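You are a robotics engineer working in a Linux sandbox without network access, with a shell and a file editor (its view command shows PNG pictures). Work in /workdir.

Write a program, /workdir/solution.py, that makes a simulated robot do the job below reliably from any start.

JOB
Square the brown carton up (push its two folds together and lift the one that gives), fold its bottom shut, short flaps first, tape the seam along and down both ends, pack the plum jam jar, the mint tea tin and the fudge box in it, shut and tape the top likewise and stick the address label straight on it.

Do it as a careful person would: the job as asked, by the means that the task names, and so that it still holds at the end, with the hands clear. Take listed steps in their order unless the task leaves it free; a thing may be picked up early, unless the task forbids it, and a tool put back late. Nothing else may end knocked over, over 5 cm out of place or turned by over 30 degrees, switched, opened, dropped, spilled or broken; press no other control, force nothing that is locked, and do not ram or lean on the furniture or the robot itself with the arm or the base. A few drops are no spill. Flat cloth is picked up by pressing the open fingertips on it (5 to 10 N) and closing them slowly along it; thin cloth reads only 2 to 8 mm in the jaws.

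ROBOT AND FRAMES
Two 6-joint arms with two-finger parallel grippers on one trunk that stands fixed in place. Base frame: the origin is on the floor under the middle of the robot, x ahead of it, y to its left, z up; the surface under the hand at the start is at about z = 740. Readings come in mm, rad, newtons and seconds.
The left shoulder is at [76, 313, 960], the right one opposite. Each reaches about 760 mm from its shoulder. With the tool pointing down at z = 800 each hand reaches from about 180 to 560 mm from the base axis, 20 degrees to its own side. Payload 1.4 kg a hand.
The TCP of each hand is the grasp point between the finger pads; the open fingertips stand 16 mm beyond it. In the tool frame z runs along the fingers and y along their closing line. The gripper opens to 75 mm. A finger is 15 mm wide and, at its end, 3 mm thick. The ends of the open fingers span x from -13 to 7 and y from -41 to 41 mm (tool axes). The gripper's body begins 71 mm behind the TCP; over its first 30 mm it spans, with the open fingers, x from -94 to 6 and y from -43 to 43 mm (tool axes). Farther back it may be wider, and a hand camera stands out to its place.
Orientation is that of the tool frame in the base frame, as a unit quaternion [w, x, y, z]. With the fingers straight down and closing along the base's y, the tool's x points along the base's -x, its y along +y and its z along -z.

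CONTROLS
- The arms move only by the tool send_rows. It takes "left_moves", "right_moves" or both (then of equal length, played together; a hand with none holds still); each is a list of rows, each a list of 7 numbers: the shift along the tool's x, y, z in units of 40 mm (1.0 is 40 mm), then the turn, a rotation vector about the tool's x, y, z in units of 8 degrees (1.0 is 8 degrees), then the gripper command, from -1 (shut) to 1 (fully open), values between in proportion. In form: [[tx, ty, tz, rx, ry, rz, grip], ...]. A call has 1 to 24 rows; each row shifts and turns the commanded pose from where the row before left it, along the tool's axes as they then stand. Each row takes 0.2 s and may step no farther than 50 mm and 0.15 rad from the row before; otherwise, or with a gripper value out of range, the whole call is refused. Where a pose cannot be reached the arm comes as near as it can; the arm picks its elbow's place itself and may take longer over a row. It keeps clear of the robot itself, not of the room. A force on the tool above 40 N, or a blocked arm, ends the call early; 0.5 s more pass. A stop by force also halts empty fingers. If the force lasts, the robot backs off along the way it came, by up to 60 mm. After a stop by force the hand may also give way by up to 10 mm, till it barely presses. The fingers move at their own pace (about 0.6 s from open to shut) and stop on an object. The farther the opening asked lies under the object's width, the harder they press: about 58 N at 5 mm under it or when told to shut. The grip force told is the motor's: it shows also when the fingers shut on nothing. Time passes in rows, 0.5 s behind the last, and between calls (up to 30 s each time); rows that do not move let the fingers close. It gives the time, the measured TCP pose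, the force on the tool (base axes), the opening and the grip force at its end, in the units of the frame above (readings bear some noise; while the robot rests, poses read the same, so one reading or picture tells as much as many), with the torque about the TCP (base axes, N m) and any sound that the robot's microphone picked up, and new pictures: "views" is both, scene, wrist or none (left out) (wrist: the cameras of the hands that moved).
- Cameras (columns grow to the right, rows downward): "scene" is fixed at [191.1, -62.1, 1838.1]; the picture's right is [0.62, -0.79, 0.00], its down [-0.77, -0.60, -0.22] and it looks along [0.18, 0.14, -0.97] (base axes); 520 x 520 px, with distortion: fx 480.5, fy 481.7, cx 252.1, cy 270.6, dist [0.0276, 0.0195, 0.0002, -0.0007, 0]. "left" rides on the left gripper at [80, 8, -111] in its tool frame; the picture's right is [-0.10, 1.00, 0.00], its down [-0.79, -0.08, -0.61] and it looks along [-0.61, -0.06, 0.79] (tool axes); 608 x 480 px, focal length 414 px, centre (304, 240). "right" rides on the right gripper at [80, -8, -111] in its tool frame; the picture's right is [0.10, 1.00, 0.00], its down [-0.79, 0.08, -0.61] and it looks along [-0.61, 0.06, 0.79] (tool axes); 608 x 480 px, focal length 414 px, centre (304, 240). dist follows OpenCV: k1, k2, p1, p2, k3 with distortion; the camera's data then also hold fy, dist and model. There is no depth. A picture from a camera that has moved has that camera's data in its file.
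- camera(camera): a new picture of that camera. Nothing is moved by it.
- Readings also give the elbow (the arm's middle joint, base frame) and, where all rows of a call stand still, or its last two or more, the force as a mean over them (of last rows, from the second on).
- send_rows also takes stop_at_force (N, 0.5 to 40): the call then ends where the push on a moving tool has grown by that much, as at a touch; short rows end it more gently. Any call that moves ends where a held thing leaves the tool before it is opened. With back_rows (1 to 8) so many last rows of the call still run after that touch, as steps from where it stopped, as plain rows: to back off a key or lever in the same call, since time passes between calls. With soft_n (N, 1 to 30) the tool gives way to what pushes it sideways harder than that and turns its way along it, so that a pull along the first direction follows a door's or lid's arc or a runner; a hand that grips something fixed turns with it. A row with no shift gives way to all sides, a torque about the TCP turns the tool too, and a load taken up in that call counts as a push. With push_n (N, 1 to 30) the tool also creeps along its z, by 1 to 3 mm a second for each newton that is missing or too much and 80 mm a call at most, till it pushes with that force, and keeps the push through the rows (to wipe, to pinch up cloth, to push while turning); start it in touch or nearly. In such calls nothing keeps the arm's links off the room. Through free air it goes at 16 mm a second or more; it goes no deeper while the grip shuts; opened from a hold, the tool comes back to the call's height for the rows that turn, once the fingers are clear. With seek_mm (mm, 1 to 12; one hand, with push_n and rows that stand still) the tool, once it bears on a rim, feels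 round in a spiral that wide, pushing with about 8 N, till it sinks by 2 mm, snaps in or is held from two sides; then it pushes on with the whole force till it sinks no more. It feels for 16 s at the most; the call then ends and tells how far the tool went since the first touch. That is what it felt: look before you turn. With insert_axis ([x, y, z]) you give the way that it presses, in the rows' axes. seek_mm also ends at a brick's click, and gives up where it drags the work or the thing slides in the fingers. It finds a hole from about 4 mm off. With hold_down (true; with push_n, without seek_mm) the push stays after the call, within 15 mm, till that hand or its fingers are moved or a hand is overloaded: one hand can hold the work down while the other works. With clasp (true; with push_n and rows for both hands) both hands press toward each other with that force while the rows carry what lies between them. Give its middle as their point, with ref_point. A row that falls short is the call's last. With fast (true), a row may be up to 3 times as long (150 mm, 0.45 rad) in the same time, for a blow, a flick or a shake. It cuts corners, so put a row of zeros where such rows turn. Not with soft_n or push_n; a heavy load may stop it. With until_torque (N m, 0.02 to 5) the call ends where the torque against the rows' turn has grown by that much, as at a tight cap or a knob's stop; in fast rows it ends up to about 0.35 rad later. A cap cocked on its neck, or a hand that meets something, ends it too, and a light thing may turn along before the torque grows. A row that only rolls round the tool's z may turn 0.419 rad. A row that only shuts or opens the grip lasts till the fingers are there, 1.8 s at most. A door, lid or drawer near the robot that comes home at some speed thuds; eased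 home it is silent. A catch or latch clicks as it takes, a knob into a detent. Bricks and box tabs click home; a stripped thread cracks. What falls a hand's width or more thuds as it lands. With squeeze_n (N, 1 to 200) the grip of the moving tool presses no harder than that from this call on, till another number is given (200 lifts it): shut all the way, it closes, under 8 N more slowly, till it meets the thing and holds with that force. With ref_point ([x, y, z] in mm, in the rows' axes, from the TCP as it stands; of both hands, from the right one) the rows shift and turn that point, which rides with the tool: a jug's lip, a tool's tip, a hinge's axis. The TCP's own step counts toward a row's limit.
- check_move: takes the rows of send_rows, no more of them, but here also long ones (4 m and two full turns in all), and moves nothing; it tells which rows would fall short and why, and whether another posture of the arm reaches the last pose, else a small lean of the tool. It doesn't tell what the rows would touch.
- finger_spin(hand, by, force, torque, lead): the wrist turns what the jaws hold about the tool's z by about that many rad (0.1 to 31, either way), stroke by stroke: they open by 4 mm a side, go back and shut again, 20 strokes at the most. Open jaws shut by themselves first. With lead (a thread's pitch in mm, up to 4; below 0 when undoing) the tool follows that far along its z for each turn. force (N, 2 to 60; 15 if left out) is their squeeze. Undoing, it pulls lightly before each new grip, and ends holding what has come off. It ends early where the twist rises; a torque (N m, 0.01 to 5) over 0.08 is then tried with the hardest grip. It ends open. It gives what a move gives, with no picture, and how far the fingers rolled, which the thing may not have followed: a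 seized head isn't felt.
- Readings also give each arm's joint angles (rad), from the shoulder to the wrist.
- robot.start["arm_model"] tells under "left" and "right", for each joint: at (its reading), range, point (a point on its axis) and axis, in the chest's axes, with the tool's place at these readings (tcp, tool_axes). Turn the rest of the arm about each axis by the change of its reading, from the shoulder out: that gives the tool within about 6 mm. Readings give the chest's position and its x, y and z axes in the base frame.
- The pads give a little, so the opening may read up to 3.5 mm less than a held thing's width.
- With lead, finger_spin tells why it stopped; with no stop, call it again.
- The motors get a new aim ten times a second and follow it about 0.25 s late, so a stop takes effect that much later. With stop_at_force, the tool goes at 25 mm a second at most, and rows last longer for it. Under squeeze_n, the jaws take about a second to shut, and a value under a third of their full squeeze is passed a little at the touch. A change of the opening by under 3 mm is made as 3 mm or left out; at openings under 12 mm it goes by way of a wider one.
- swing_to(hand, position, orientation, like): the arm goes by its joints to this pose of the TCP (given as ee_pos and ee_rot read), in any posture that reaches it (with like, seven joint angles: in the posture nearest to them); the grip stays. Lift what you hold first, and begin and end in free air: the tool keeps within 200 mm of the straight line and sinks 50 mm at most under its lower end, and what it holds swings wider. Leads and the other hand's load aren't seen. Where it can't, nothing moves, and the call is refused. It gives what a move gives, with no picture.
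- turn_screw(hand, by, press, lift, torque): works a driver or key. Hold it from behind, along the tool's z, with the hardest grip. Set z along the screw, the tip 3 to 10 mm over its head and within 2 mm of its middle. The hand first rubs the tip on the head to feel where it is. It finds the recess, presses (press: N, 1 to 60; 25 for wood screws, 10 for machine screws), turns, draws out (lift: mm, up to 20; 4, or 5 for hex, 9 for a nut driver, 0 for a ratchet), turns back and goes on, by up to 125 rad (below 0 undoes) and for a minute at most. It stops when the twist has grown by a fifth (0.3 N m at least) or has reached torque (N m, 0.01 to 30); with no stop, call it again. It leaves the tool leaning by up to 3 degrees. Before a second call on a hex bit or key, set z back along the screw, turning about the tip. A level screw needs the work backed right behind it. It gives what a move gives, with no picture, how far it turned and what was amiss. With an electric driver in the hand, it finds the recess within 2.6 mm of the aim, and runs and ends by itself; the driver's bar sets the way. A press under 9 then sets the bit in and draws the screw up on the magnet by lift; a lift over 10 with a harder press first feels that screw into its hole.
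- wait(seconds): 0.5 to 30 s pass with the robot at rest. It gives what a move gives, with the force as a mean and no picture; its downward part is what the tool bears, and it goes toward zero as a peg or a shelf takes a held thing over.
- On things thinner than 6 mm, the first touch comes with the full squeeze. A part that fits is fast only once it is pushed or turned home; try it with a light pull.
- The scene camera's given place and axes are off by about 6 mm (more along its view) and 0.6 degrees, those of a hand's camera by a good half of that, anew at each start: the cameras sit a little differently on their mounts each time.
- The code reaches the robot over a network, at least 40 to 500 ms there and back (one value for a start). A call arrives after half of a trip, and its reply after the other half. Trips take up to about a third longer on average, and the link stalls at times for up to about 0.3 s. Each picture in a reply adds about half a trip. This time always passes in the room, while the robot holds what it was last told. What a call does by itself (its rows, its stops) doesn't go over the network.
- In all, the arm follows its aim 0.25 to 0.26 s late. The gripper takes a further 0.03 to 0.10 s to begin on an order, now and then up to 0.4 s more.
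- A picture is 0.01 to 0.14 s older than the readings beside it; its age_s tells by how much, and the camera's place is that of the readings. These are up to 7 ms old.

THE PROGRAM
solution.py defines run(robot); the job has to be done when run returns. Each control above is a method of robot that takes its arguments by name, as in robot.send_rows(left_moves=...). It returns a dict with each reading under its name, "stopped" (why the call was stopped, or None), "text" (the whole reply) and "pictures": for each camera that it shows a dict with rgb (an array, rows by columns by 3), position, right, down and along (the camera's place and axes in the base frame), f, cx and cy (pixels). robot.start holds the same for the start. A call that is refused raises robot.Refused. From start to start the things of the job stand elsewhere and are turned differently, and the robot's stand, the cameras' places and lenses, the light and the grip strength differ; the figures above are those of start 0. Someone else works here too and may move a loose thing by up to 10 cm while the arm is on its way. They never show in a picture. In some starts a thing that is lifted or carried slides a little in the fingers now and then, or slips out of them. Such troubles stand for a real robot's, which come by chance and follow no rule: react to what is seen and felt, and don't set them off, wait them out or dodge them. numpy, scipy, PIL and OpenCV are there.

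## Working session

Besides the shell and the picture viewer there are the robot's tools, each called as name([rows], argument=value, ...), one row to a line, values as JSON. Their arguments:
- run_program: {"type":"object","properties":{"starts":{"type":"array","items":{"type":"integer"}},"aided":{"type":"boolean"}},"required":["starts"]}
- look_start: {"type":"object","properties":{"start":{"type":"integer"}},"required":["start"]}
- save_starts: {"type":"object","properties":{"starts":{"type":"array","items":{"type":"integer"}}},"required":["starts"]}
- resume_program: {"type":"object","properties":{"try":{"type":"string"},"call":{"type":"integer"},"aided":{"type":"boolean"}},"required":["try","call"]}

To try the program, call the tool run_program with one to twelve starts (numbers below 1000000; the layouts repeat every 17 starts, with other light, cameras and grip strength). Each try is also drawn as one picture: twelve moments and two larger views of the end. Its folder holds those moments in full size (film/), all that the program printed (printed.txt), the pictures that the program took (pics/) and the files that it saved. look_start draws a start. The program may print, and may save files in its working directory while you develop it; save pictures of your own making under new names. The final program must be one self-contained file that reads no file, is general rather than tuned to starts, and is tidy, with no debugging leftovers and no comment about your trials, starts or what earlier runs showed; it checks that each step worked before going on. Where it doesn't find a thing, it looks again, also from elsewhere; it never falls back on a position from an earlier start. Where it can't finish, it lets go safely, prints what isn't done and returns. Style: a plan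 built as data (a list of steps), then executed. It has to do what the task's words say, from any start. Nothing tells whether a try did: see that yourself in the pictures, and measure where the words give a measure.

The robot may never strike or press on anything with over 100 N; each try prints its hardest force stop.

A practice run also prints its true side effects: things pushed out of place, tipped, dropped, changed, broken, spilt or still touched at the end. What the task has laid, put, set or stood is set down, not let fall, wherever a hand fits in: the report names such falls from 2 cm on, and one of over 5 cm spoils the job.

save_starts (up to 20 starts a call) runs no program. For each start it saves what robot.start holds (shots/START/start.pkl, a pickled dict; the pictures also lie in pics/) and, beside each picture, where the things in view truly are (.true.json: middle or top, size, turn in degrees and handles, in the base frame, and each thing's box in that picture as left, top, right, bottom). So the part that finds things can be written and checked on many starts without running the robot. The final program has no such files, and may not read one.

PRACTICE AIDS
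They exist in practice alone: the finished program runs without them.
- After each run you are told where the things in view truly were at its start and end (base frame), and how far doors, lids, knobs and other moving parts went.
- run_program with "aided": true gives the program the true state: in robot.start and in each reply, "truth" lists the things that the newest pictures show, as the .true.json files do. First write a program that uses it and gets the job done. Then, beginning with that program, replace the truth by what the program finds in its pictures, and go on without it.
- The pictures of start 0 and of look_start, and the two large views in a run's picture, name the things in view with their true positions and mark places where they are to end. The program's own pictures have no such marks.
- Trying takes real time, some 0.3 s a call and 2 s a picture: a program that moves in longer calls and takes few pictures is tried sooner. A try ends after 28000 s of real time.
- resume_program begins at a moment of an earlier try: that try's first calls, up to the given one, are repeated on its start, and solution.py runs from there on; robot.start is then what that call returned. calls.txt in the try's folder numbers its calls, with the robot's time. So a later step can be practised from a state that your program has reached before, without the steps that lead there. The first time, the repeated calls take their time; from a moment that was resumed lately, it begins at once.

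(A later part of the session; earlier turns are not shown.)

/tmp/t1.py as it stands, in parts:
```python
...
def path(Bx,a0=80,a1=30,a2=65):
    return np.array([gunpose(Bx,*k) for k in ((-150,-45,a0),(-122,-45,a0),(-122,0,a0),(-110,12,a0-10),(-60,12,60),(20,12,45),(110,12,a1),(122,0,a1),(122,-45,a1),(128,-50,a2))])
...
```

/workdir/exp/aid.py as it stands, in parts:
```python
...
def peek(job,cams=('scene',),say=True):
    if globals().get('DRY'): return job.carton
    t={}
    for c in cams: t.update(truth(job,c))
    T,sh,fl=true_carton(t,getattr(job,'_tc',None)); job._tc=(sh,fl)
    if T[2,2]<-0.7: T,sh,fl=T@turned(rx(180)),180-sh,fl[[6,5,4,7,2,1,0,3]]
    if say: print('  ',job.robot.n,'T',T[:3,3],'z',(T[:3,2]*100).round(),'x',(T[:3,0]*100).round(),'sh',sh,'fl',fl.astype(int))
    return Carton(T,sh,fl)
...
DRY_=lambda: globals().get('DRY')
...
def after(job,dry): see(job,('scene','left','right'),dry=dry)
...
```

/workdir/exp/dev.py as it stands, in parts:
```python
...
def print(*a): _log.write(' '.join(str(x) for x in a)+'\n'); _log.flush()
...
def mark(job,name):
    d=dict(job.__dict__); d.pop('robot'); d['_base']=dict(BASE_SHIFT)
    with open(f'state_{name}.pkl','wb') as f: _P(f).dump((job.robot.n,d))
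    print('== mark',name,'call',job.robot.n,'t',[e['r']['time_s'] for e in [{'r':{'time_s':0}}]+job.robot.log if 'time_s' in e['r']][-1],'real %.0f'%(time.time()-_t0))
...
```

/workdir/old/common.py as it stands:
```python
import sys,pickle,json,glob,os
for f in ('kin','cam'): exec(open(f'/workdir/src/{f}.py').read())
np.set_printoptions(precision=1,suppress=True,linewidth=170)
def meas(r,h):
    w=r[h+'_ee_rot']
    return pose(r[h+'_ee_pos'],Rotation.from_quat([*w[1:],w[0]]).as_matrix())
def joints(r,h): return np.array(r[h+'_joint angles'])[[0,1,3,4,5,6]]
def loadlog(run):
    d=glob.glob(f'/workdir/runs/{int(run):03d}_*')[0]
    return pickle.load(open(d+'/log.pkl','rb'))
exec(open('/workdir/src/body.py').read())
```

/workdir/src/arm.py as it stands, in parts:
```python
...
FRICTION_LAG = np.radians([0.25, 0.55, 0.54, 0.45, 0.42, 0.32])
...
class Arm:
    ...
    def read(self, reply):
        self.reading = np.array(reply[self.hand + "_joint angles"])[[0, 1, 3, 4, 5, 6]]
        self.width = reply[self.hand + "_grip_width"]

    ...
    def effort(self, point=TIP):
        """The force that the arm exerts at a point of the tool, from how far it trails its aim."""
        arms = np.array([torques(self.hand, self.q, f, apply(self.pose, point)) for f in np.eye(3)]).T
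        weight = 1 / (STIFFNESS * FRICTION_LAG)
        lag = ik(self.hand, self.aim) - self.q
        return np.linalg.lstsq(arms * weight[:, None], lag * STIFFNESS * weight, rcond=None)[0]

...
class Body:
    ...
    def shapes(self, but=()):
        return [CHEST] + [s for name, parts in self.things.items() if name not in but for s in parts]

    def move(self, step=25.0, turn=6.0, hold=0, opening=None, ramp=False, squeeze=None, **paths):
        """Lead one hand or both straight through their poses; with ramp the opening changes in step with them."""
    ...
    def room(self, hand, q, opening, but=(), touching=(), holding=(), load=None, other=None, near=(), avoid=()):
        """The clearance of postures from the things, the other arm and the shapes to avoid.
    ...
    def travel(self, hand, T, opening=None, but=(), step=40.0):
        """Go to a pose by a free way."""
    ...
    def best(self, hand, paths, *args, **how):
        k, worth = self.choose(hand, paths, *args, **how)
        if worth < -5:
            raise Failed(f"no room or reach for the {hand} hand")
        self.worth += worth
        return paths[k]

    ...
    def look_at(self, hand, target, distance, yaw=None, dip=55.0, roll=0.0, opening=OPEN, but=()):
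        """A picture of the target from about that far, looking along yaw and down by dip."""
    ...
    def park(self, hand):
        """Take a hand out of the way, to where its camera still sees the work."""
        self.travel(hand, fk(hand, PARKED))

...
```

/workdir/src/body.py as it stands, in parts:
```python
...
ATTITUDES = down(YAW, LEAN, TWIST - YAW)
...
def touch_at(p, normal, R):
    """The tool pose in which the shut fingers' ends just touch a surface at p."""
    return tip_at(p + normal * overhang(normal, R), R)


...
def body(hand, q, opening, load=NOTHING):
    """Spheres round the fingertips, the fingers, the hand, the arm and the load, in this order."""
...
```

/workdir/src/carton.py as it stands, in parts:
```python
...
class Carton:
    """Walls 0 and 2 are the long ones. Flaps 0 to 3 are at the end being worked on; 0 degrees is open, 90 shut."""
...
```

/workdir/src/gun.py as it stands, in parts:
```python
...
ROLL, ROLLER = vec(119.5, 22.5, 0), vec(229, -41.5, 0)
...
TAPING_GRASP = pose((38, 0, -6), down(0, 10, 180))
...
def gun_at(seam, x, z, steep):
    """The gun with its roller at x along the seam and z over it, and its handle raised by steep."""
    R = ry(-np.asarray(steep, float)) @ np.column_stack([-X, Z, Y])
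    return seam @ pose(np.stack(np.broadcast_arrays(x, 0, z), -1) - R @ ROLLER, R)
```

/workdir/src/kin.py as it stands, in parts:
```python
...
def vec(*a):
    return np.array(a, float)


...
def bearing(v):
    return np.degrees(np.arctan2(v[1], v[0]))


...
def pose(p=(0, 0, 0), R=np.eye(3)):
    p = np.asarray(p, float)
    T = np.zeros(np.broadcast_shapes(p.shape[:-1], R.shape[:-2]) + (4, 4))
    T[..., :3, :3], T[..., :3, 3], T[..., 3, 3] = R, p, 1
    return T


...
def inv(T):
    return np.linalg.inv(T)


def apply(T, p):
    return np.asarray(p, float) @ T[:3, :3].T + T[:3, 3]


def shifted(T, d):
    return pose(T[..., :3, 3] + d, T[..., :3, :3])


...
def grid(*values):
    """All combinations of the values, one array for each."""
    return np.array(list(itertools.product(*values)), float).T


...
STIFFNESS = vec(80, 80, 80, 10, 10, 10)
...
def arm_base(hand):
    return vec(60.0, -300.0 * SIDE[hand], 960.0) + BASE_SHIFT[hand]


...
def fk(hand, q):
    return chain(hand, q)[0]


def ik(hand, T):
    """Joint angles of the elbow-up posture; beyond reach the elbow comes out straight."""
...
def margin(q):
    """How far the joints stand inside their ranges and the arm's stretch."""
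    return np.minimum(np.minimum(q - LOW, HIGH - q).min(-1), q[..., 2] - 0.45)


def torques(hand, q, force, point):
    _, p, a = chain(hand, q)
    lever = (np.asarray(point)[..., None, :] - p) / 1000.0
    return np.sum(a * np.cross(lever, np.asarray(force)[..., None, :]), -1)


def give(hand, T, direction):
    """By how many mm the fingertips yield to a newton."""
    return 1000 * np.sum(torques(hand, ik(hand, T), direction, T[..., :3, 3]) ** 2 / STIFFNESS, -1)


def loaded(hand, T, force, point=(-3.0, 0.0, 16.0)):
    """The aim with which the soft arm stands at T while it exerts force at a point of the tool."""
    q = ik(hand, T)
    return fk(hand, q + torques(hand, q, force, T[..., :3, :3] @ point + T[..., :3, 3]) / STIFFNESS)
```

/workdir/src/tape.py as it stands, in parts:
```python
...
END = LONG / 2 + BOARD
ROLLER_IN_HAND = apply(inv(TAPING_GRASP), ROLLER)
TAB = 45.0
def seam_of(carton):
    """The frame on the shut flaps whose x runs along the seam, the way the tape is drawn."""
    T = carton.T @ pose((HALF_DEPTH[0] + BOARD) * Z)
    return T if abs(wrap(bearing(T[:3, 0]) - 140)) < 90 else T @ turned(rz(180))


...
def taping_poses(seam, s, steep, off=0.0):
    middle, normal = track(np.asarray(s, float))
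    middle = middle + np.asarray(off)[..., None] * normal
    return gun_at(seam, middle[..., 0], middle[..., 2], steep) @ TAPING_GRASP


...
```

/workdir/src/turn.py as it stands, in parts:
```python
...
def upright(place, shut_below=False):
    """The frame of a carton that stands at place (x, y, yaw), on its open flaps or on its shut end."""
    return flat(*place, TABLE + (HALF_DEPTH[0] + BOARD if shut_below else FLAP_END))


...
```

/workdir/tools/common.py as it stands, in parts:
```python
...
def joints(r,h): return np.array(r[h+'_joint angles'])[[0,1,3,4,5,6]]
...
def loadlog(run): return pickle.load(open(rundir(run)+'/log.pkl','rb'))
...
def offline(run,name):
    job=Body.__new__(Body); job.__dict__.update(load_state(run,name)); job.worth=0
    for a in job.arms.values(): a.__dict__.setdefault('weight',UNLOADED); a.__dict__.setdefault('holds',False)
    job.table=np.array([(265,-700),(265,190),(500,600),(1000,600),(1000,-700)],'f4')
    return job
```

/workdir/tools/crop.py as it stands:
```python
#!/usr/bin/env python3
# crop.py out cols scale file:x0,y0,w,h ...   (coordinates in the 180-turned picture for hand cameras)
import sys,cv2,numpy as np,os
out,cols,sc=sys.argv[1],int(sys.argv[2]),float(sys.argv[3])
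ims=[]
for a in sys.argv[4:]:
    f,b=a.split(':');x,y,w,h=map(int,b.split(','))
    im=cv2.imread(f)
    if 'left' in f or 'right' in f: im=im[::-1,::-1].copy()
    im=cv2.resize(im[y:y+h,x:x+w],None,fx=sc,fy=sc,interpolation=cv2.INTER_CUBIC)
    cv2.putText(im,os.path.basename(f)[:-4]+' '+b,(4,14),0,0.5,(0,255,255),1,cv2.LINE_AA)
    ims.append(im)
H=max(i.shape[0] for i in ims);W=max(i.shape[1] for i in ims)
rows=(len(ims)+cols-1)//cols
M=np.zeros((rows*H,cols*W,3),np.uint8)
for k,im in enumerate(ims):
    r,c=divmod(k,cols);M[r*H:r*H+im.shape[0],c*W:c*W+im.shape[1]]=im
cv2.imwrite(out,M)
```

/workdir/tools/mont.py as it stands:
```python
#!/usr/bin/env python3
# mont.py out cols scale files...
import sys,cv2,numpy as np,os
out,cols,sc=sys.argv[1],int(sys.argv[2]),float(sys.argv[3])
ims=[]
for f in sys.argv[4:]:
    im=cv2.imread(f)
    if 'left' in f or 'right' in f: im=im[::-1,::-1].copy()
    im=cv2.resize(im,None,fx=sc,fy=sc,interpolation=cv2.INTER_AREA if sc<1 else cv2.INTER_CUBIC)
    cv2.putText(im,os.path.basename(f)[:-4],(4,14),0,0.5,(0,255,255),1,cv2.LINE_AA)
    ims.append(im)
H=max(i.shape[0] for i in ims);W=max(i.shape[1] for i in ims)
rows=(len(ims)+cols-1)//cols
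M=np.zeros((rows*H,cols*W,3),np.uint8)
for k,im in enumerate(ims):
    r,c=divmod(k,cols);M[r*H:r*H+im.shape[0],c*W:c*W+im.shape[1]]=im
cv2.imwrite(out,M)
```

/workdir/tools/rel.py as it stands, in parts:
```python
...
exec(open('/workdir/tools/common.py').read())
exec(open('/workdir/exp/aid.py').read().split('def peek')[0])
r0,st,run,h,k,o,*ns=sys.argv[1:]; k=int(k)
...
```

```bash
cd /workdir && cat $(tools/last)/out.txt; ls $(tools/last)/pics/*png | xargs -n1 basename | tr '\n' ' '
```

```text
262 s -178.5 roller [-111.7    6.8  -55.2] st 80 F [4.4 0.7 1.4] L [ -1.5   0.1 -13.6]
     ['plum jam jar', 'mint tea tin', 'fudge box', 'address label', 'blue tape gun']
   265 T [424.6  17.4 865.8] z [  0.   0. 100.] x [ 77. -64.  -0.] sh 87.4 fl [90 90 90 90  1  0  0  1]
  NOTE 267 heard: rip, rip
267 s -133.5 roller [-111.2    9.8  -14.9] st 80 F [4.4 0.4 1.7] L [ -1.5   0.1 -13.6]
     ['plum jam jar', 'mint tea tin', 'fudge box', 'address label', 'blue tape gun']
   270 T [424.6  17.5 865.9] z [  0.   0. 100.] x [ 77. -64.  -0.] sh 87.4 fl [90 90 90 90  1  0  0  1]
== mark wall call 270 t 482.8 real 175
  NOTE 271 heard: rip, snap
271 s -113.5 roller [-111.5   44.4  -39.8] st 80 F [ 1.5 -0.3 -0.3] L [ -1.5   0.1 -13.5]
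272 s -50 roller [-105.7   48.1  -32. ] st 72 F [ 5.8 -0.1  0.4] L [ -2.    0.1 -14.2]
     ['plum jam jar', 'mint tea tin', 'fudge box', 'address label', 'blue tape gun']
   275 T [423.4  18.9 867.5] z [ -1.   1. 100.] x [ 77. -64.   1.] sh 87.4 fl [90 90 90 90  1  0  0  1]
== mark top call 275 t 489.8 real 192
   278 T [408.1  25.8 865.9] z [  0.   0. 100.] x [ 72. -69.  -0.] sh 87.4 fl [77 89 78 89  1  0  0  1]
   281 T [375.8  61.5 865.9] z [  0.   0. 100.] x [ 69. -73.  -0.] sh 87.4 fl [53 88 53 89  1  0  0  1]
== mark free call 281 t 495.1 real 207
315_left.png 317_left.png 318_scene.png 319_scene.png 322_left.png 323_scene.png 324_scene.png 327_left.png 328_scene.png 329_scene.png 331_left.png 332_scene.png 334_left.png 335_scene.png 
```

```bash
cd /workdir && R=$(tools/last)/pics; python3 tools/mont.py pics/m.png 3 0.85 runs/048*/pics/310_left.png $R/{317,322,327,331,334}_left.png; python3 tools/crop.py pics/m2.png 4 2.2 $R/318_scene.png:130,180,170,170 $R/323_scene.png:130,180,170,170 $R/328_scene.png:130,180,170,170 $R/335_scene.png:130,180,170,170; grep -n "" $(tools/last)/trace.txt | head -5
```

```text
1:262 go:1623 t478 r [ 535.3 -39.3 1056.5] F[-9. -0.6 1.2] w22
2:266 main:1628 t480 l [350.7 77.7 920.8] F[ 0.8 -0.8 -13.7] w30 r [ 535.3 -39.3 1056.5] F[-9. -0.6 1.2] w22
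3:267 go:1623 t483 r [ 535.9 -40.2 1096.3] F[-8.3 0.2 1.4] w22
4:271 go:1623 t486 r [ 529.9 -51.2 1066.7] F[-1.7 1.1 -0.3] w22
5:272 go:1623 t490 r [ 505.1 -34.8 1074.3] F[-8.9 3. 0.5] w22
```

View /workdir/pics/m.png

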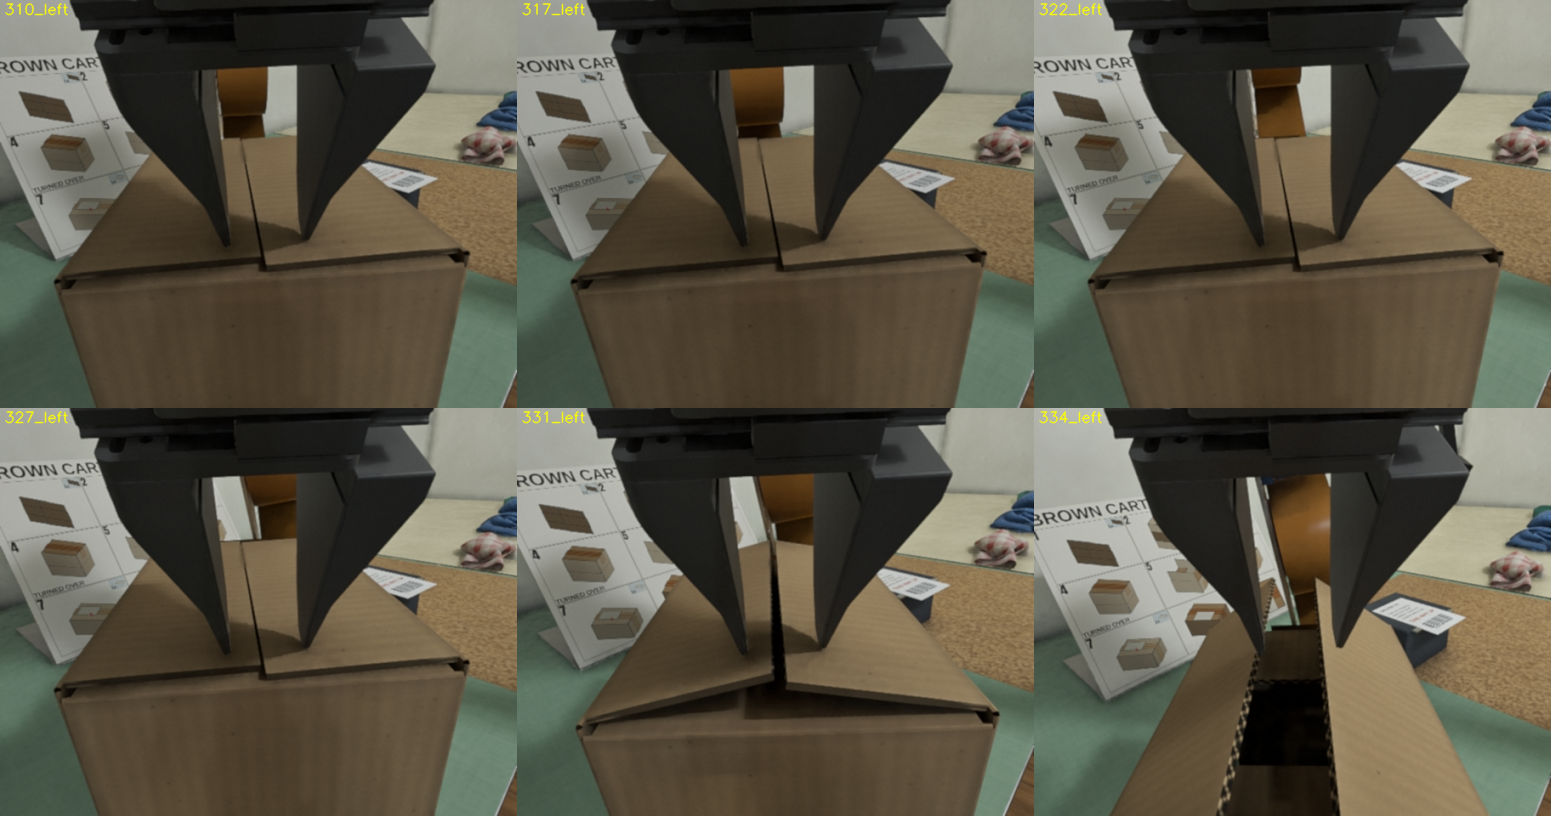

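View /workdir/runs/049_start10/film.png

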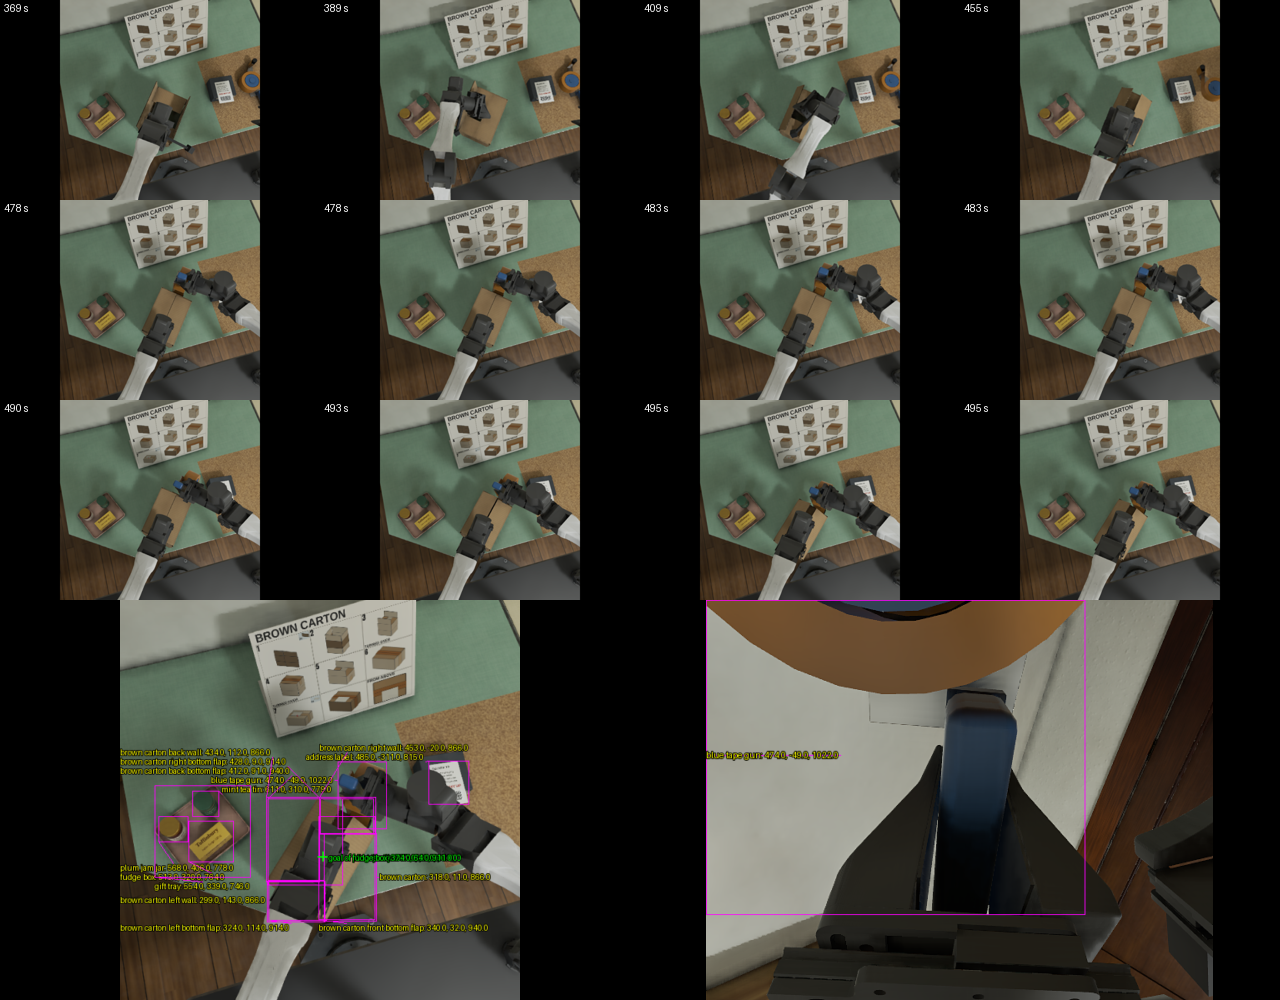

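```bash
cd /workdir && cat > /tmp/c.py <<'E'
exec(open('/workdir/tools/common.py').read())
job=offline(48,'ready'); seam=seam_of(job.carton); S=END+20+TAB
for s,st in ((-S,78),(-END,78),(-50,78),(-50,60),(40,45),(40,70),(END,30),(END,60),(S,30),(S,60)):
    T=taping_poses(seam,s,st); q=ik('right',T); p=apply(T,ROLLER_IN_HAND)
    J=np.array([torques('right',q,seam[:3,i],p) for i in range(3)])
    C=1000*J@np.diag(1/STIFFNESS)@J.T
    print(s,st,C[np.triu_indices(3)],'q',np.degrees(q).round(),'fric',(np.abs(J)@FRICTION_LAG*1000))
    if s==-S: print((J*1000).round())
for e in loadlog(49):
    for t in e['r'].get('truth',[]):
        if 'gun' in t['name'] and e['n'] in (263,268,273): print(e['n'],apply(inv(seam),t['centre']),apply(inv(seam),t['handles'][0]),t['yaw'],t['tilt'])
    if e['n'] in (262,267,272):
        G=fk('right',joints(e['r'],'right')+job.arms['right'].offset)@inv(TAPING_GRASP); print(e['n'],apply(inv(seam)@G,[(93.5,16,0),(0,0,0),ROLLER]).ravel(), np.array(e['r']['right_contact_force'])@seam[:3,:3])
a=job.arms['right'];G=a.pose@inv(TAPING_GRASP);print('free',apply(inv(seam)@G,[(93.5,16,0),(0,0,0)]).ravel(),apply(inv(seam),[(550,-95,1016),(521,-74,1104)]).ravel())
E
python3 /tmp/c.py
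```

```text
-178.5 78 [14.3  2.  -4.1  7.9 -7.4 10. ] q [ 21.   8. 113. -19.  63. -17.] fric [ 7.9  6.7 10.7]
[[ 472.   43.  171.  136. -192.  237.]
 [-193.   79.  308.  245.   38.   -7.]
 [  -1. -487. -452. -211.  -11.   -8.]]
-113.5 78 [13.9  1.7 -3.6  7.6 -7.  10.1] q [ 23.   4. 103.  -7.  65. -17.] fric [ 7.2  5.8 10.8]
-50 78 [12.9  1.2 -2.6  8.3 -7.7 10.3] q [ 33.  -1. 109.  -8.  74. -15.] fric [ 6.4  5.8 10.7]
-50 60 [11.2 -2.1 -2.6  8.9 -7.7 11.4] q [ 46.  -4. 116. -13.  91. -30.] fric [ 5.   6.4 11.3]
40 45 [10.5 -5.  -1.2  7.4 -4.2  8.4] q [ 72.   2. 117. -22. 119. -41.] fric [6.3 5.7 9.8]
40 70 [11.9 -1.9 -0.6  8.8 -7.8 10.3] q [ 55.  -5. 113.  -9.  97. -19.] fric [ 5.2  5.7 10.8]
113.5 30 [ 9.4 -5.  -1.9  6.3 -1.1  6.7] q [ 89.  19. 109. -31. 137. -55.] fric [6.8 5.1 8.2]
113.5 60 [12.5 -4.3  0.2  7.3 -5.5  8.2] q [ 74.   2. 110. -12. 118. -26.] fric [ 6.8  5.5 10.1]
178.5 30 [ 9.7 -5.2 -1.7  6.4 -1.2  6.4] q [ 90.  27. 113. -42. 138. -55.] fric [7.5 5.8 7.8]
178.5 60 [12.8 -4.5  0.6  7.5 -5.7  7.9] q [ 76.   6. 119. -25. 120. -25.] fric [7.4 6.5 9.9]
262 [-145.8   -5.9   93.  -113.4   -7.6  182.2 -113.3   -1.4  -50.5] [-4.3 -0.4 -2.3]
263 [-148.6    2.4   90.4] [-113.7    1.3  178.3] -42.0 89
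267 [-146.3   -4.8  133.  -114.6   -7.9  222.4 -112.8    1.6  -10.2] [-4.6 -0.1 -7.1]
268 [-149.1    3.2  128.4] [-115.     1.5  217.3] -47.0 89
272 [-121.8   18.7  117.7  -79.1    0.5  200.4 -107.3   39.9  -27.3] [-8.4 -4.2 -3. ]
273 [-124.9   27.2  114.4] [-78.   10.  196.2] -68.0 82
free [-169.2   -0.4  101.1 -134.3    0.2  189.3] [-168.     7.1   96.5 -132.     9.5  184.4]
```

```bash
cd /workdir && cat > exp/tapeaid.py <<'E'
def taper(job,seam):
    a=job.arms['right']
    def aim(x,z,st,fx,fz,y=0): return loaded('right',shifted(gun_at(seam,x,z,st),y*seam[:3,1])@TAPING_GRASP,seam[:3,:3]@vec(fx,0,fz),ROLLER_IN_HAND)
    def go(*ks,step=7):
        job.move(step=step,turn=4,hold=1,right=[aim(*k) for k in ks]); G=a.pose@inv(TAPING_GRASP)
        print(job.robot.n,ks[-1],'at',apply(inv(seam),apply(G,ROLLER)),'st %.0f'%np.degrees(np.arctan2(-G[2,0],G[2,1])),'F',a.effort(ROLLER_IN_HAND)@seam[:3,:3])
    return go
E
cat > exp/p2.py <<'E'
RESUME=('48','ready')
def main(job):
    true=seam_of(job.carton); seam=shifted(true,vec(6.5,5.3,4.7)); go=taper(job,seam)
    go((-122,-50,78,0,0),(-122,-50,78,4.5,0))
    go((-122,-45,78,4.5,1.7),(-122,-15,78,3.5,1.7),(-122,-5,78,0.7,1.7))
    go((-124,24,78,0.3,1.7))
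    go((-100,22,78,1.5,0.7))
    go((-98,12.5,78,1,0),(-98,12.5,78,1,-5)); peek(job,('left',))
    go((-95,12.5,78,1.7,-5),(-50,12.5,78,1.7,-5)); peek(job,('left',)); mark(job,'top')
    if not DRY_():
        L=job.arms['left'].pose
        job.move(step=8,hold=1,left=shifted(L,10*Z)); peek(job,('left','scene')); job.move(step=8,hold=1,left=shifted(L,60*Z)); peek(job,('left','scene')); mark(job,'free')
E
sed -i 's#exp/aid.py#exp/aid.py exp/tapeaid.py#' tools/b; tools/b exp/p2.py 10
```

```text
resume 048_start10 call 261
```

resume_program(try="048_start10", call=261, aided=true)

```text
start 10: the program ran to its end; ended at 496 s after 14 calls; force stops 0; side effects: pk gun is still touched; picture: runs/050_start10/film.png
truly, at the start (base frame, mm): brown carton middle [449.0, 54.0, 742.0], turned -93.0 degrees; plum jam jar middle [568.0, 406.0, 778.0], turned -66.0 degrees; brown carton inside top [404.0, 57.0, 818.0], turned -93.0 degrees; mint tea tin middle [611.0, 310.0, 779.0], turned -66.0 degrees; fudge box middle [513.0, 320.0, 764.0], turned -64.0 degrees; address label middle [485.0, -311.0, 815.0], turned -96.0 degrees; brown carton back bottom flap middle [352.0, -91.0, 751.0], turned to 0.0 degrees (shut 90.0, open 0.0); brown carton back wall middle [441.0, -95.0, 751.0], turned to 178.0 degrees (shut 90.0, open 0.0); brown carton front bottom flap middle [360.0, 59.0, 742.0], turned to 0.0 degrees (shut 90.0, open 0.0); brown carton left bottom flap middle [366.0, 94.0, 748.0], turned to 0.0 degrees (shut 90.0, open 0.0); brown carton left wall middle [451.0, 89.0, 748.0], turned to 2.0 degrees (shut 90.0, open 0.0); brown carton back top flap middle [530.0, -100.0, 751.0], turned to 0.0 degrees (shut 90.0, open 0.0); brown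 carton front top flap middle [538.0, 50.0, 742.0], turned to 0.0 degrees (shut 90.0, open 0.0); brown carton left top flap middle [536.0, 85.0, 748.0], turned to 0.0 degrees (shut 90.0, open 0.0); label feeder middle [511.0, -314.0, 777.0], turned -96.0 degrees
truly, at the end (base frame, mm): brown carton middle [373.0, -39.0, 866.0], turned -40.0 degrees; plum jam jar middle [568.0, 406.0, 778.0], turned -66.0 degrees; brown carton inside top [422.0, 20.0, 911.0], turned -40.0 degrees; mint tea tin middle [611.0, 310.0, 779.0], turned -66.0 degrees; fudge box middle [513.0, 320.0, 764.0], turned -64.0 degrees; address label middle [485.0, -311.0, 815.0], turned -96.0 degrees; blue tape gun middle [480.0, -27.0, 1079.0], turned -33.0 degrees; brown carton left bottom flap middle [367.0, 63.0, 913.0], turned to 90.0 degrees (shut 90.0, open 0.0); brown carton left wall middle [339.0, 89.0, 866.0], turned to 87.4 degrees (shut 90.0, open 0.0); brown carton front bottom flap middle [398.0, -10.0, 917.0], turned to 90.3 degrees (shut 90.0, open 0.0); brown carton back bottom flap middle [452.0, 45.0, 917.0], turned to 90.3 degrees (shut 90.0, open 0.0); brown carton back wall middle [476.0, 75.0, 866.0], turned to 92.6 degrees (shut 90.0, open 0.0); brown carton right bottom flap middle [483.0, -28.0, 913.0], turned to 90.2 degrees (shut 90.0, open 0.0); brown carton left top flap middle [339.0, 88.0, 782.0], turned to 1.3 degrees (shut 90.0, open 0.0); brown carton right wall middle [511.0, -54.0, 866.0], turned to 87.4 degrees (shut 90.0, open 0.0); gift tray middle [554.0, 339.0, 746.0], turned -66.0 degrees
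truly, parts that move: brown carton back bottom flap turns from 90 (shut) to 0 (open) degrees: 0 at the start, 0 to 90.3 on the way, 90.3 at the end; brown carton back wall turns from 90 (shut) to 0 (open) degrees: 178 at the start, 92.6 to 178 on the way, 92.6 at the end; brown carton front bottom flap turns from 90 (shut) to 0 (open) degrees: 0 at the start, 0 to 90.3 on the way, 90.3 at the end; brown carton left bottom flap turns from 90 (shut) to 0 (open) degrees: 0 at the start, 0 to 90 on the way, 90 at the end; brown carton left wall turns from 90 (shut) to 0 (open) degrees: 2 at the start, 2 to 87.4 on the way, 87.4 at the end; brown carton back top flap turns from 90 (shut) to 0 (open) degrees: 0 at the start, 0 to 0 on the way, 0 at the end; brown carton front top flap turns from 90 (shut) to 0 (open) degrees: 0 at the start, 0 to 0 on the way, 0 at the end; brown carton left top flap turns from 90 (shut) to 0 (open) degrees: 0 at the start, 0 to 1.3 on the way, 1.3 at the end
```

```bash
cd /workdir && cat $(tools/last)/out.txt; python3 tools/mont.py pics/m.png 2 0.9 $(tools/last)/pics/*left.png
```

```text
262 (-122, -50, 78, 4.5, 0) at [-111.3    3.   -56.7] st 79 F [4.  1.2 1.5]
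263 (-122, -5, 78, 0.7, 1.7) at [-120.9   -6.7    5.3] st 78 F [ 0.3 -0.   0.3]
264 (-124, 24, 78, 0.3, 1.7) at [-126.7   -8.1   35.5] st 77 F [0.3 0.8 0.8]
265 (-100, 22, 78, 1.5, 0.7) at [-81.3  -0.7  21.7] st 80 F [0.3 0.8 1.4]
  NOTE 266 heard: rip
266 (-98, 12.5, 78, 1, -5) at [-84.1  -0.7  11.5] st 80 F [ 0.1  0.6 -4.7]
   267 T [424.7  17.6 865.8] z [  0.  -0. 100.] x [ 77. -64.  -0.] sh 87.4 fl [90 90 90 90  1  0  0  1]
  NOTE 268 heard: rip, rip
268 (-50, 12.5, 78, 1.7, -5) at [-37.7   1.7  12.6] st 79 F [ 0.9 -0.4 -5.5]
   269 T [424.7  17.6 865.8] z [  0.  -0. 100.] x [ 77. -64.  -0.] sh 87.4 fl [90 90 90 90  1  0  0  1]
== mark top call 269 t 490.7 real 33
   272 T [424.7  17.8 865.8] z [  0.  -0. 100.] x [ 77. -64.  -0.] sh 87.4 fl [90 90 90 90  1  0  0  1]
   275 T [424.7  17.8 865.8] z [  0.  -0. 100.] x [ 77. -64.  -0.] sh 87.4 fl [90 90 90 90  1  0  0  1]
== mark free call 275 t 495.8 real 44
```

View /workdir/pics/m.png

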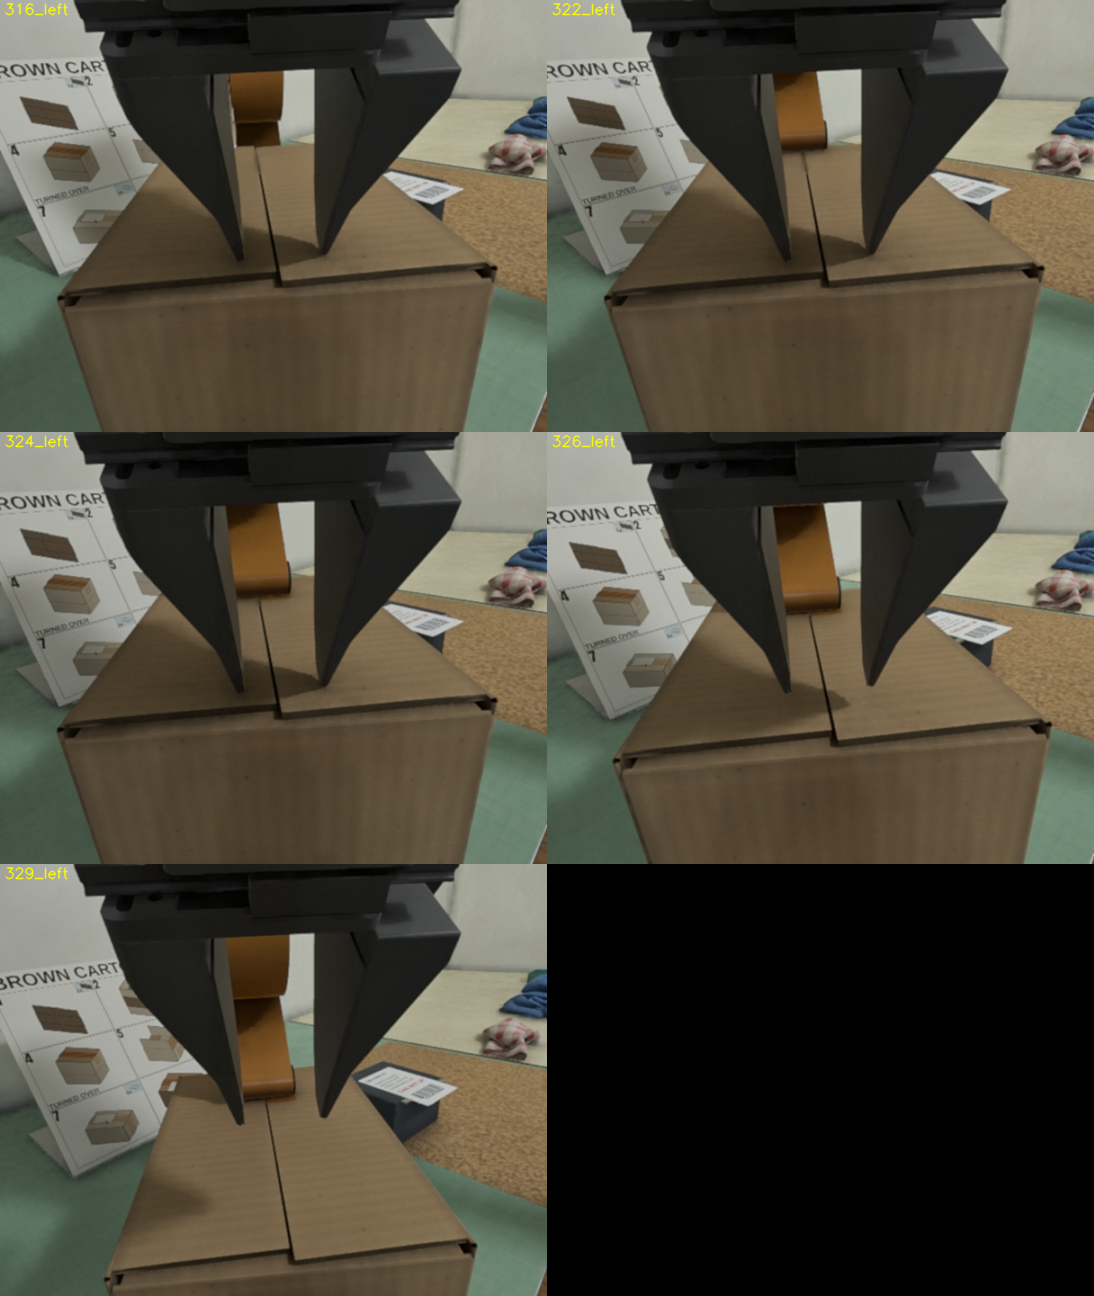

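```bash
cd /workdir && cat >> src/tape.py <<'E'


def plan_steady(job, carton, others):
    """The left hand's way down onto the taped top, behind the gun."""
    along, n = grid(range(-80, 21, 20), range(len(ATTITUDES)))
    R = ATTITUDES[n.astype(int)]
    paths = shifted(touch_at(apply(seam_of(carton), along[:, None] * X), Z, R)[:, None], np.outer((45, 0), Z))
    cost = np.maximum(give("left", paths[:, 1], Z) - 5, 0) / 2 + along / 300 + 0.3
    return job.best("left", paths, 0, cost, want=25, other=others, touching=("carton",))
E
cat > exp/p2.py <<'E'
RESUME=('48','ready')
def main(job):
    true=seam_of(job.carton); seam=shifted(true,vec(6.5,5.3,4.7)); go=taper(job,seam); L=job.arms['left']; ex=seam[:3,0]
    base=L.pose
    job.move(step=5,left=loaded('left',base,-13*Z-3*ex))
    go((-122,-50,78,0,0),(-118,-50,78,7,0)); peek(job,('left',))
    go((-118,-12,78,7,0.7))
    go((-122,-6,78,0.3,0.5))
    job.move(step=5,left=loaded('left',base,-13*Z))
    go((-124,18,78,0,0.5),(-105,18,78,0.5,0.3))
    go((-103,12.5,78,0.3,0),(-103,12.5,78,0.3,-6))
    go((-50,12.5,78,0.8,-6)); peek(job,('left',)); mark(job,'top')
    job.move(step=10,left=shifted(base,50*Z)); job.park('left')
    go((20,12.5,60,0.8,-6),(95,12.5,42,0.8,-6)); peek(job,('left','scene'))
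    P=np.array([gun_at(seam,*k)@TAPING_GRASP for k in ((95,12.5,42),(135,15,42),(126,-45,42),(126,-45,65))])
    others=body('right',ik('right',P),22,job.arms['right'].load).reshape(-1,4)
    job.worth=0; path=plan_steady(job,job.carton,others); print('# steady',job.worth,apply(inv(seam),path[1,:3,3]),path[1,:3,2]@seam[:3,:3]*100,path[1,:3,0]@seam[:3,:3]*100,give('left',path[1],Z))
    job.travel('left',path[0],0); job.move(step=8,hold=1,left=[path[1],loaded('left',path[1],-13*Z)]); peek(job,('left','scene')); mark(job,'steady')
    go((100,12.5,42,0.8,-6),(105,12.5,42,0.5,0))
    go((132,16,42,0.5,0),(132,-12,42,0,-0.5))
    job.move(step=5,left=loaded('left',path[1],-13*Z+3*ex))
    go((122,-14,42,-6,-0.3))
    go((122,-50,42,-6,-0.8)); peek(job,('left','scene')); mark(job,'down')
    go((122,-50,55,-6,-0.5))
    go((122,-50,68,-6,-0.5))
    go((126,-55,68,0,-0.5)); job.move(step=5,left=loaded('left',path[1],-13*Z))
    go((160,-55,68,0,0)); peek(job,('left','scene')); mark(job,'cut')
    job.move(step=10,left=path[0])
    if not DRY_():
        job.park('left'); job.travel('right',gun_at(seam,0,150,70)@TAPING_GRASP); job.park('right'); after(job,None)
        job.look_at('left',apply(seam,(100,0,-20)),230,bearing(-ex),35); job.look_at('left',apply(seam,(-80,0,0)),250,-70,75)
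E
tools/b exp/p2.py 10
```

```text
resume 048_start10 call 261
                      ~~~~~~~~~~~^^^^^^^^^^^^^^^^^^^^^^^
  File "solution.py", line 1491, in plan_steady
    return job.best("left", paths, 0, cost, want=25, other=others, touching=("carton",))
           ~~~~~~~~^^^^^^^^^^^^^^^^^^^^^^^^^^^^^^^^^^^^^^^^^^^^^^^^^^^^^^^^^^^^^^^^^^^^^
  File "solution.py", line 675, in best
    raise Failed(f"no room or reach for the {hand} hand")
sol.Failed: no room or reach for the left hand
```

```bash
cd /workdir && cat > /tmp/c.py <<'E'
exec(open('/workdir/tools/common.py').read())
job=offline(48,'ready'); seam=seam_of(job.carton)
for k in ((95,12.5,42),(95,12.5,25),(135,15,42),(135,15,25),(126,-45,42),(126,-45,25),(126,-45,55),(126,-45,65)):
    P=gun_at(seam,*k)@TAPING_GRASP
    others=body('right',ik('right',P),22,job.arms['right'].load).reshape(-1,4)
    job.worth=0
    try: path=plan_steady(job,job.carton,others)
    except Failed: print(k,'no'); continue
    print(k,'%.2f'%job.worth,apply(inv(seam),path[1,:3,3]),path[1,:3,2]@seam[:3,:3]*100,path[1,:3,0]@seam[:3,:3]*100,give('left',path[1],Z).round(1))
print(apply(inv(seam),arm_base('left')),apply(inv(seam),arm_base('right')))
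E
python3 /tmp/c.py
```

```text
(95, 12.5, 42) -2.26 [ 11.3 -11.3  11.7] [-60.   72.4 -34.1] [ 57.2   9.  -81.5] 5.0
(95, 12.5, 25) -1.33 [12.  -7.5 15.3] [-62.6  44.4 -64.1] [ 65.4 -14.9 -74.2] 5.3
(135, 15, 42) no
(135, 15, 25) no
(126, -45, 42) -0.42 [10.1 -7.5 16.2] [-52.6  37.2 -76.5] [ 57.  -51.4 -64.2] 4.9
(126, -45, 25) -1.39 [31.4 -8.4 15. ] [-62.6  44.4 -64.1] [ 46.9 -44.2 -76.4] 5.3
(126, -45, 55) -1.62 [10.7 -6.6 16.5] [-52.6  37.2 -76.5] [ 75.1 -21.8 -62.3] 4.7
(126, -45, 65) -1.21 [-13.1 -14.5  11.3] [-39.2  85.4 -34.1] [ 21.9 -27.4 -93.7] 5.3
[473.6  20.9  44.6] [ 67.3 472.2  44.9]
```

```bash
cd /workdir && cat > /tmp/c.py <<'E'
exec(open('/workdir/tools/common.py').read())
job=offline(48,'ready'); ld=job.arms['right'].load
for low in (0,1):
 for (x,y),psi in itertools.product(((400,0),(450,-40),(450,40),(500,0)),(150,165,180,195)):
    c=Carton(upright((x,y,psi-180),low),90,(90,)*4+(90*low,)*4); job.things['carton']=c.shapes(); seam=seam_of(c)
    K=((-140,-50,78),(-126,20,78),(-50,12.5,78),(95,12.5,42),(135,15,42),(126,-50,42),(126,-50,65))
    q=ik('right',np.array([gun_at(seam,*k)@TAPING_GRASP for k in K])); B=body('right',q,22,ld)
    o='%d %d %d %d m %.2f room %.0f'%(low,x,y,psi,margin(q).min(),job.room('right',q,22,but=('arm','carton')).min())
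    for f,b in ((plan_hold_shut,B[:3]),(plan_steady,B[3:])):
        job.worth=0
        try: path=f(job,c,b.reshape(-1,4)); o+=' | %.2f'%job.worth
        except Failed: o+=' | no'
    print(o)
E
time python3 /tmp/c.py
```

```text
0 400 0 150 m 0.72 room 66 | 0.00 | -0.47
0 400 0 165 m 0.41 room 55 | 0.00 | -0.10
0 400 0 180 m 0.21 room 54 | 0.00 | -0.04
0 400 0 195 m -0.21 room 55 | -0.15 | -0.03
0 450 -40 150 m 0.58 room 78 | -0.03 | -1.08
0 450 -40 165 m 0.31 room 83 | -0.00 | -0.85
0 450 -40 180 m 0.18 room 90 | -0.14 | -0.72
0 450 -40 195 m -0.21 room 74 | -0.93 | -0.46
0 450 40 150 m 0.86 room 78 | 0.00 | -1.68
0 450 40 165 m 0.56 room 83 | 0.00 | -0.17
0 450 40 180 m -0.08 room 90 | 0.00 | -0.14
0 450 40 195 m -0.21 room 71 | -0.04 | -0.10
0 500 0 150 m 0.77 room 108 | -0.10 | -2.01
0 500 0 165 m 0.31 room 105 | -0.08 | -1.31
0 500 0 180 m -0.21 room 71 | -0.26 | -0.90
0 500 0 195 m -0.21 room 70 | -0.58 | -0.81
1 400 0 150 m 0.51 room -5 | -0.64 | -0.20
1 400 0 165 m 0.26 room -4 | -1.28 | -0.03
1 400 0 180 m -0.02 room 8 | -0.77 | -0.03
1 400 0 195 m -0.10 room 11 | -0.30 | -0.03
1 450 -40 150 m 0.45 room 26 | 0.00 | -0.70
1 450 -40 165 m 0.13 room 32 | 0.00 | -0.28
1 450 -40 180 m -0.06 room 32 | 0.00 | -0.28
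1 450 -40 195 m -0.21 room 37 | -0.50 | -0.23
1 450 40 150 m 0.56 room 26 | 0.00 | -1.38
1 450 40 165 m 0.42 room 32 | 0.00 | -0.10
1 450 40 180 m 0.17 room 32 | 0.00 | -0.04
1 450 40 195 m -0.21 room 38 | 0.00 | -0.03
1 500 0 150 m 0.50 room 46 | -0.04 | -1.80
1 500 0 165 m 0.34 room 46 | -0.03 | -0.87
1 500 0 180 m -0.21 room 46 | -0.01 | -0.64
1 500 0 195 m -0.21 room 26 | -0.30 | -0.45
real	0m15.923s
user	0m13.081s
sys	0m2.814s
```

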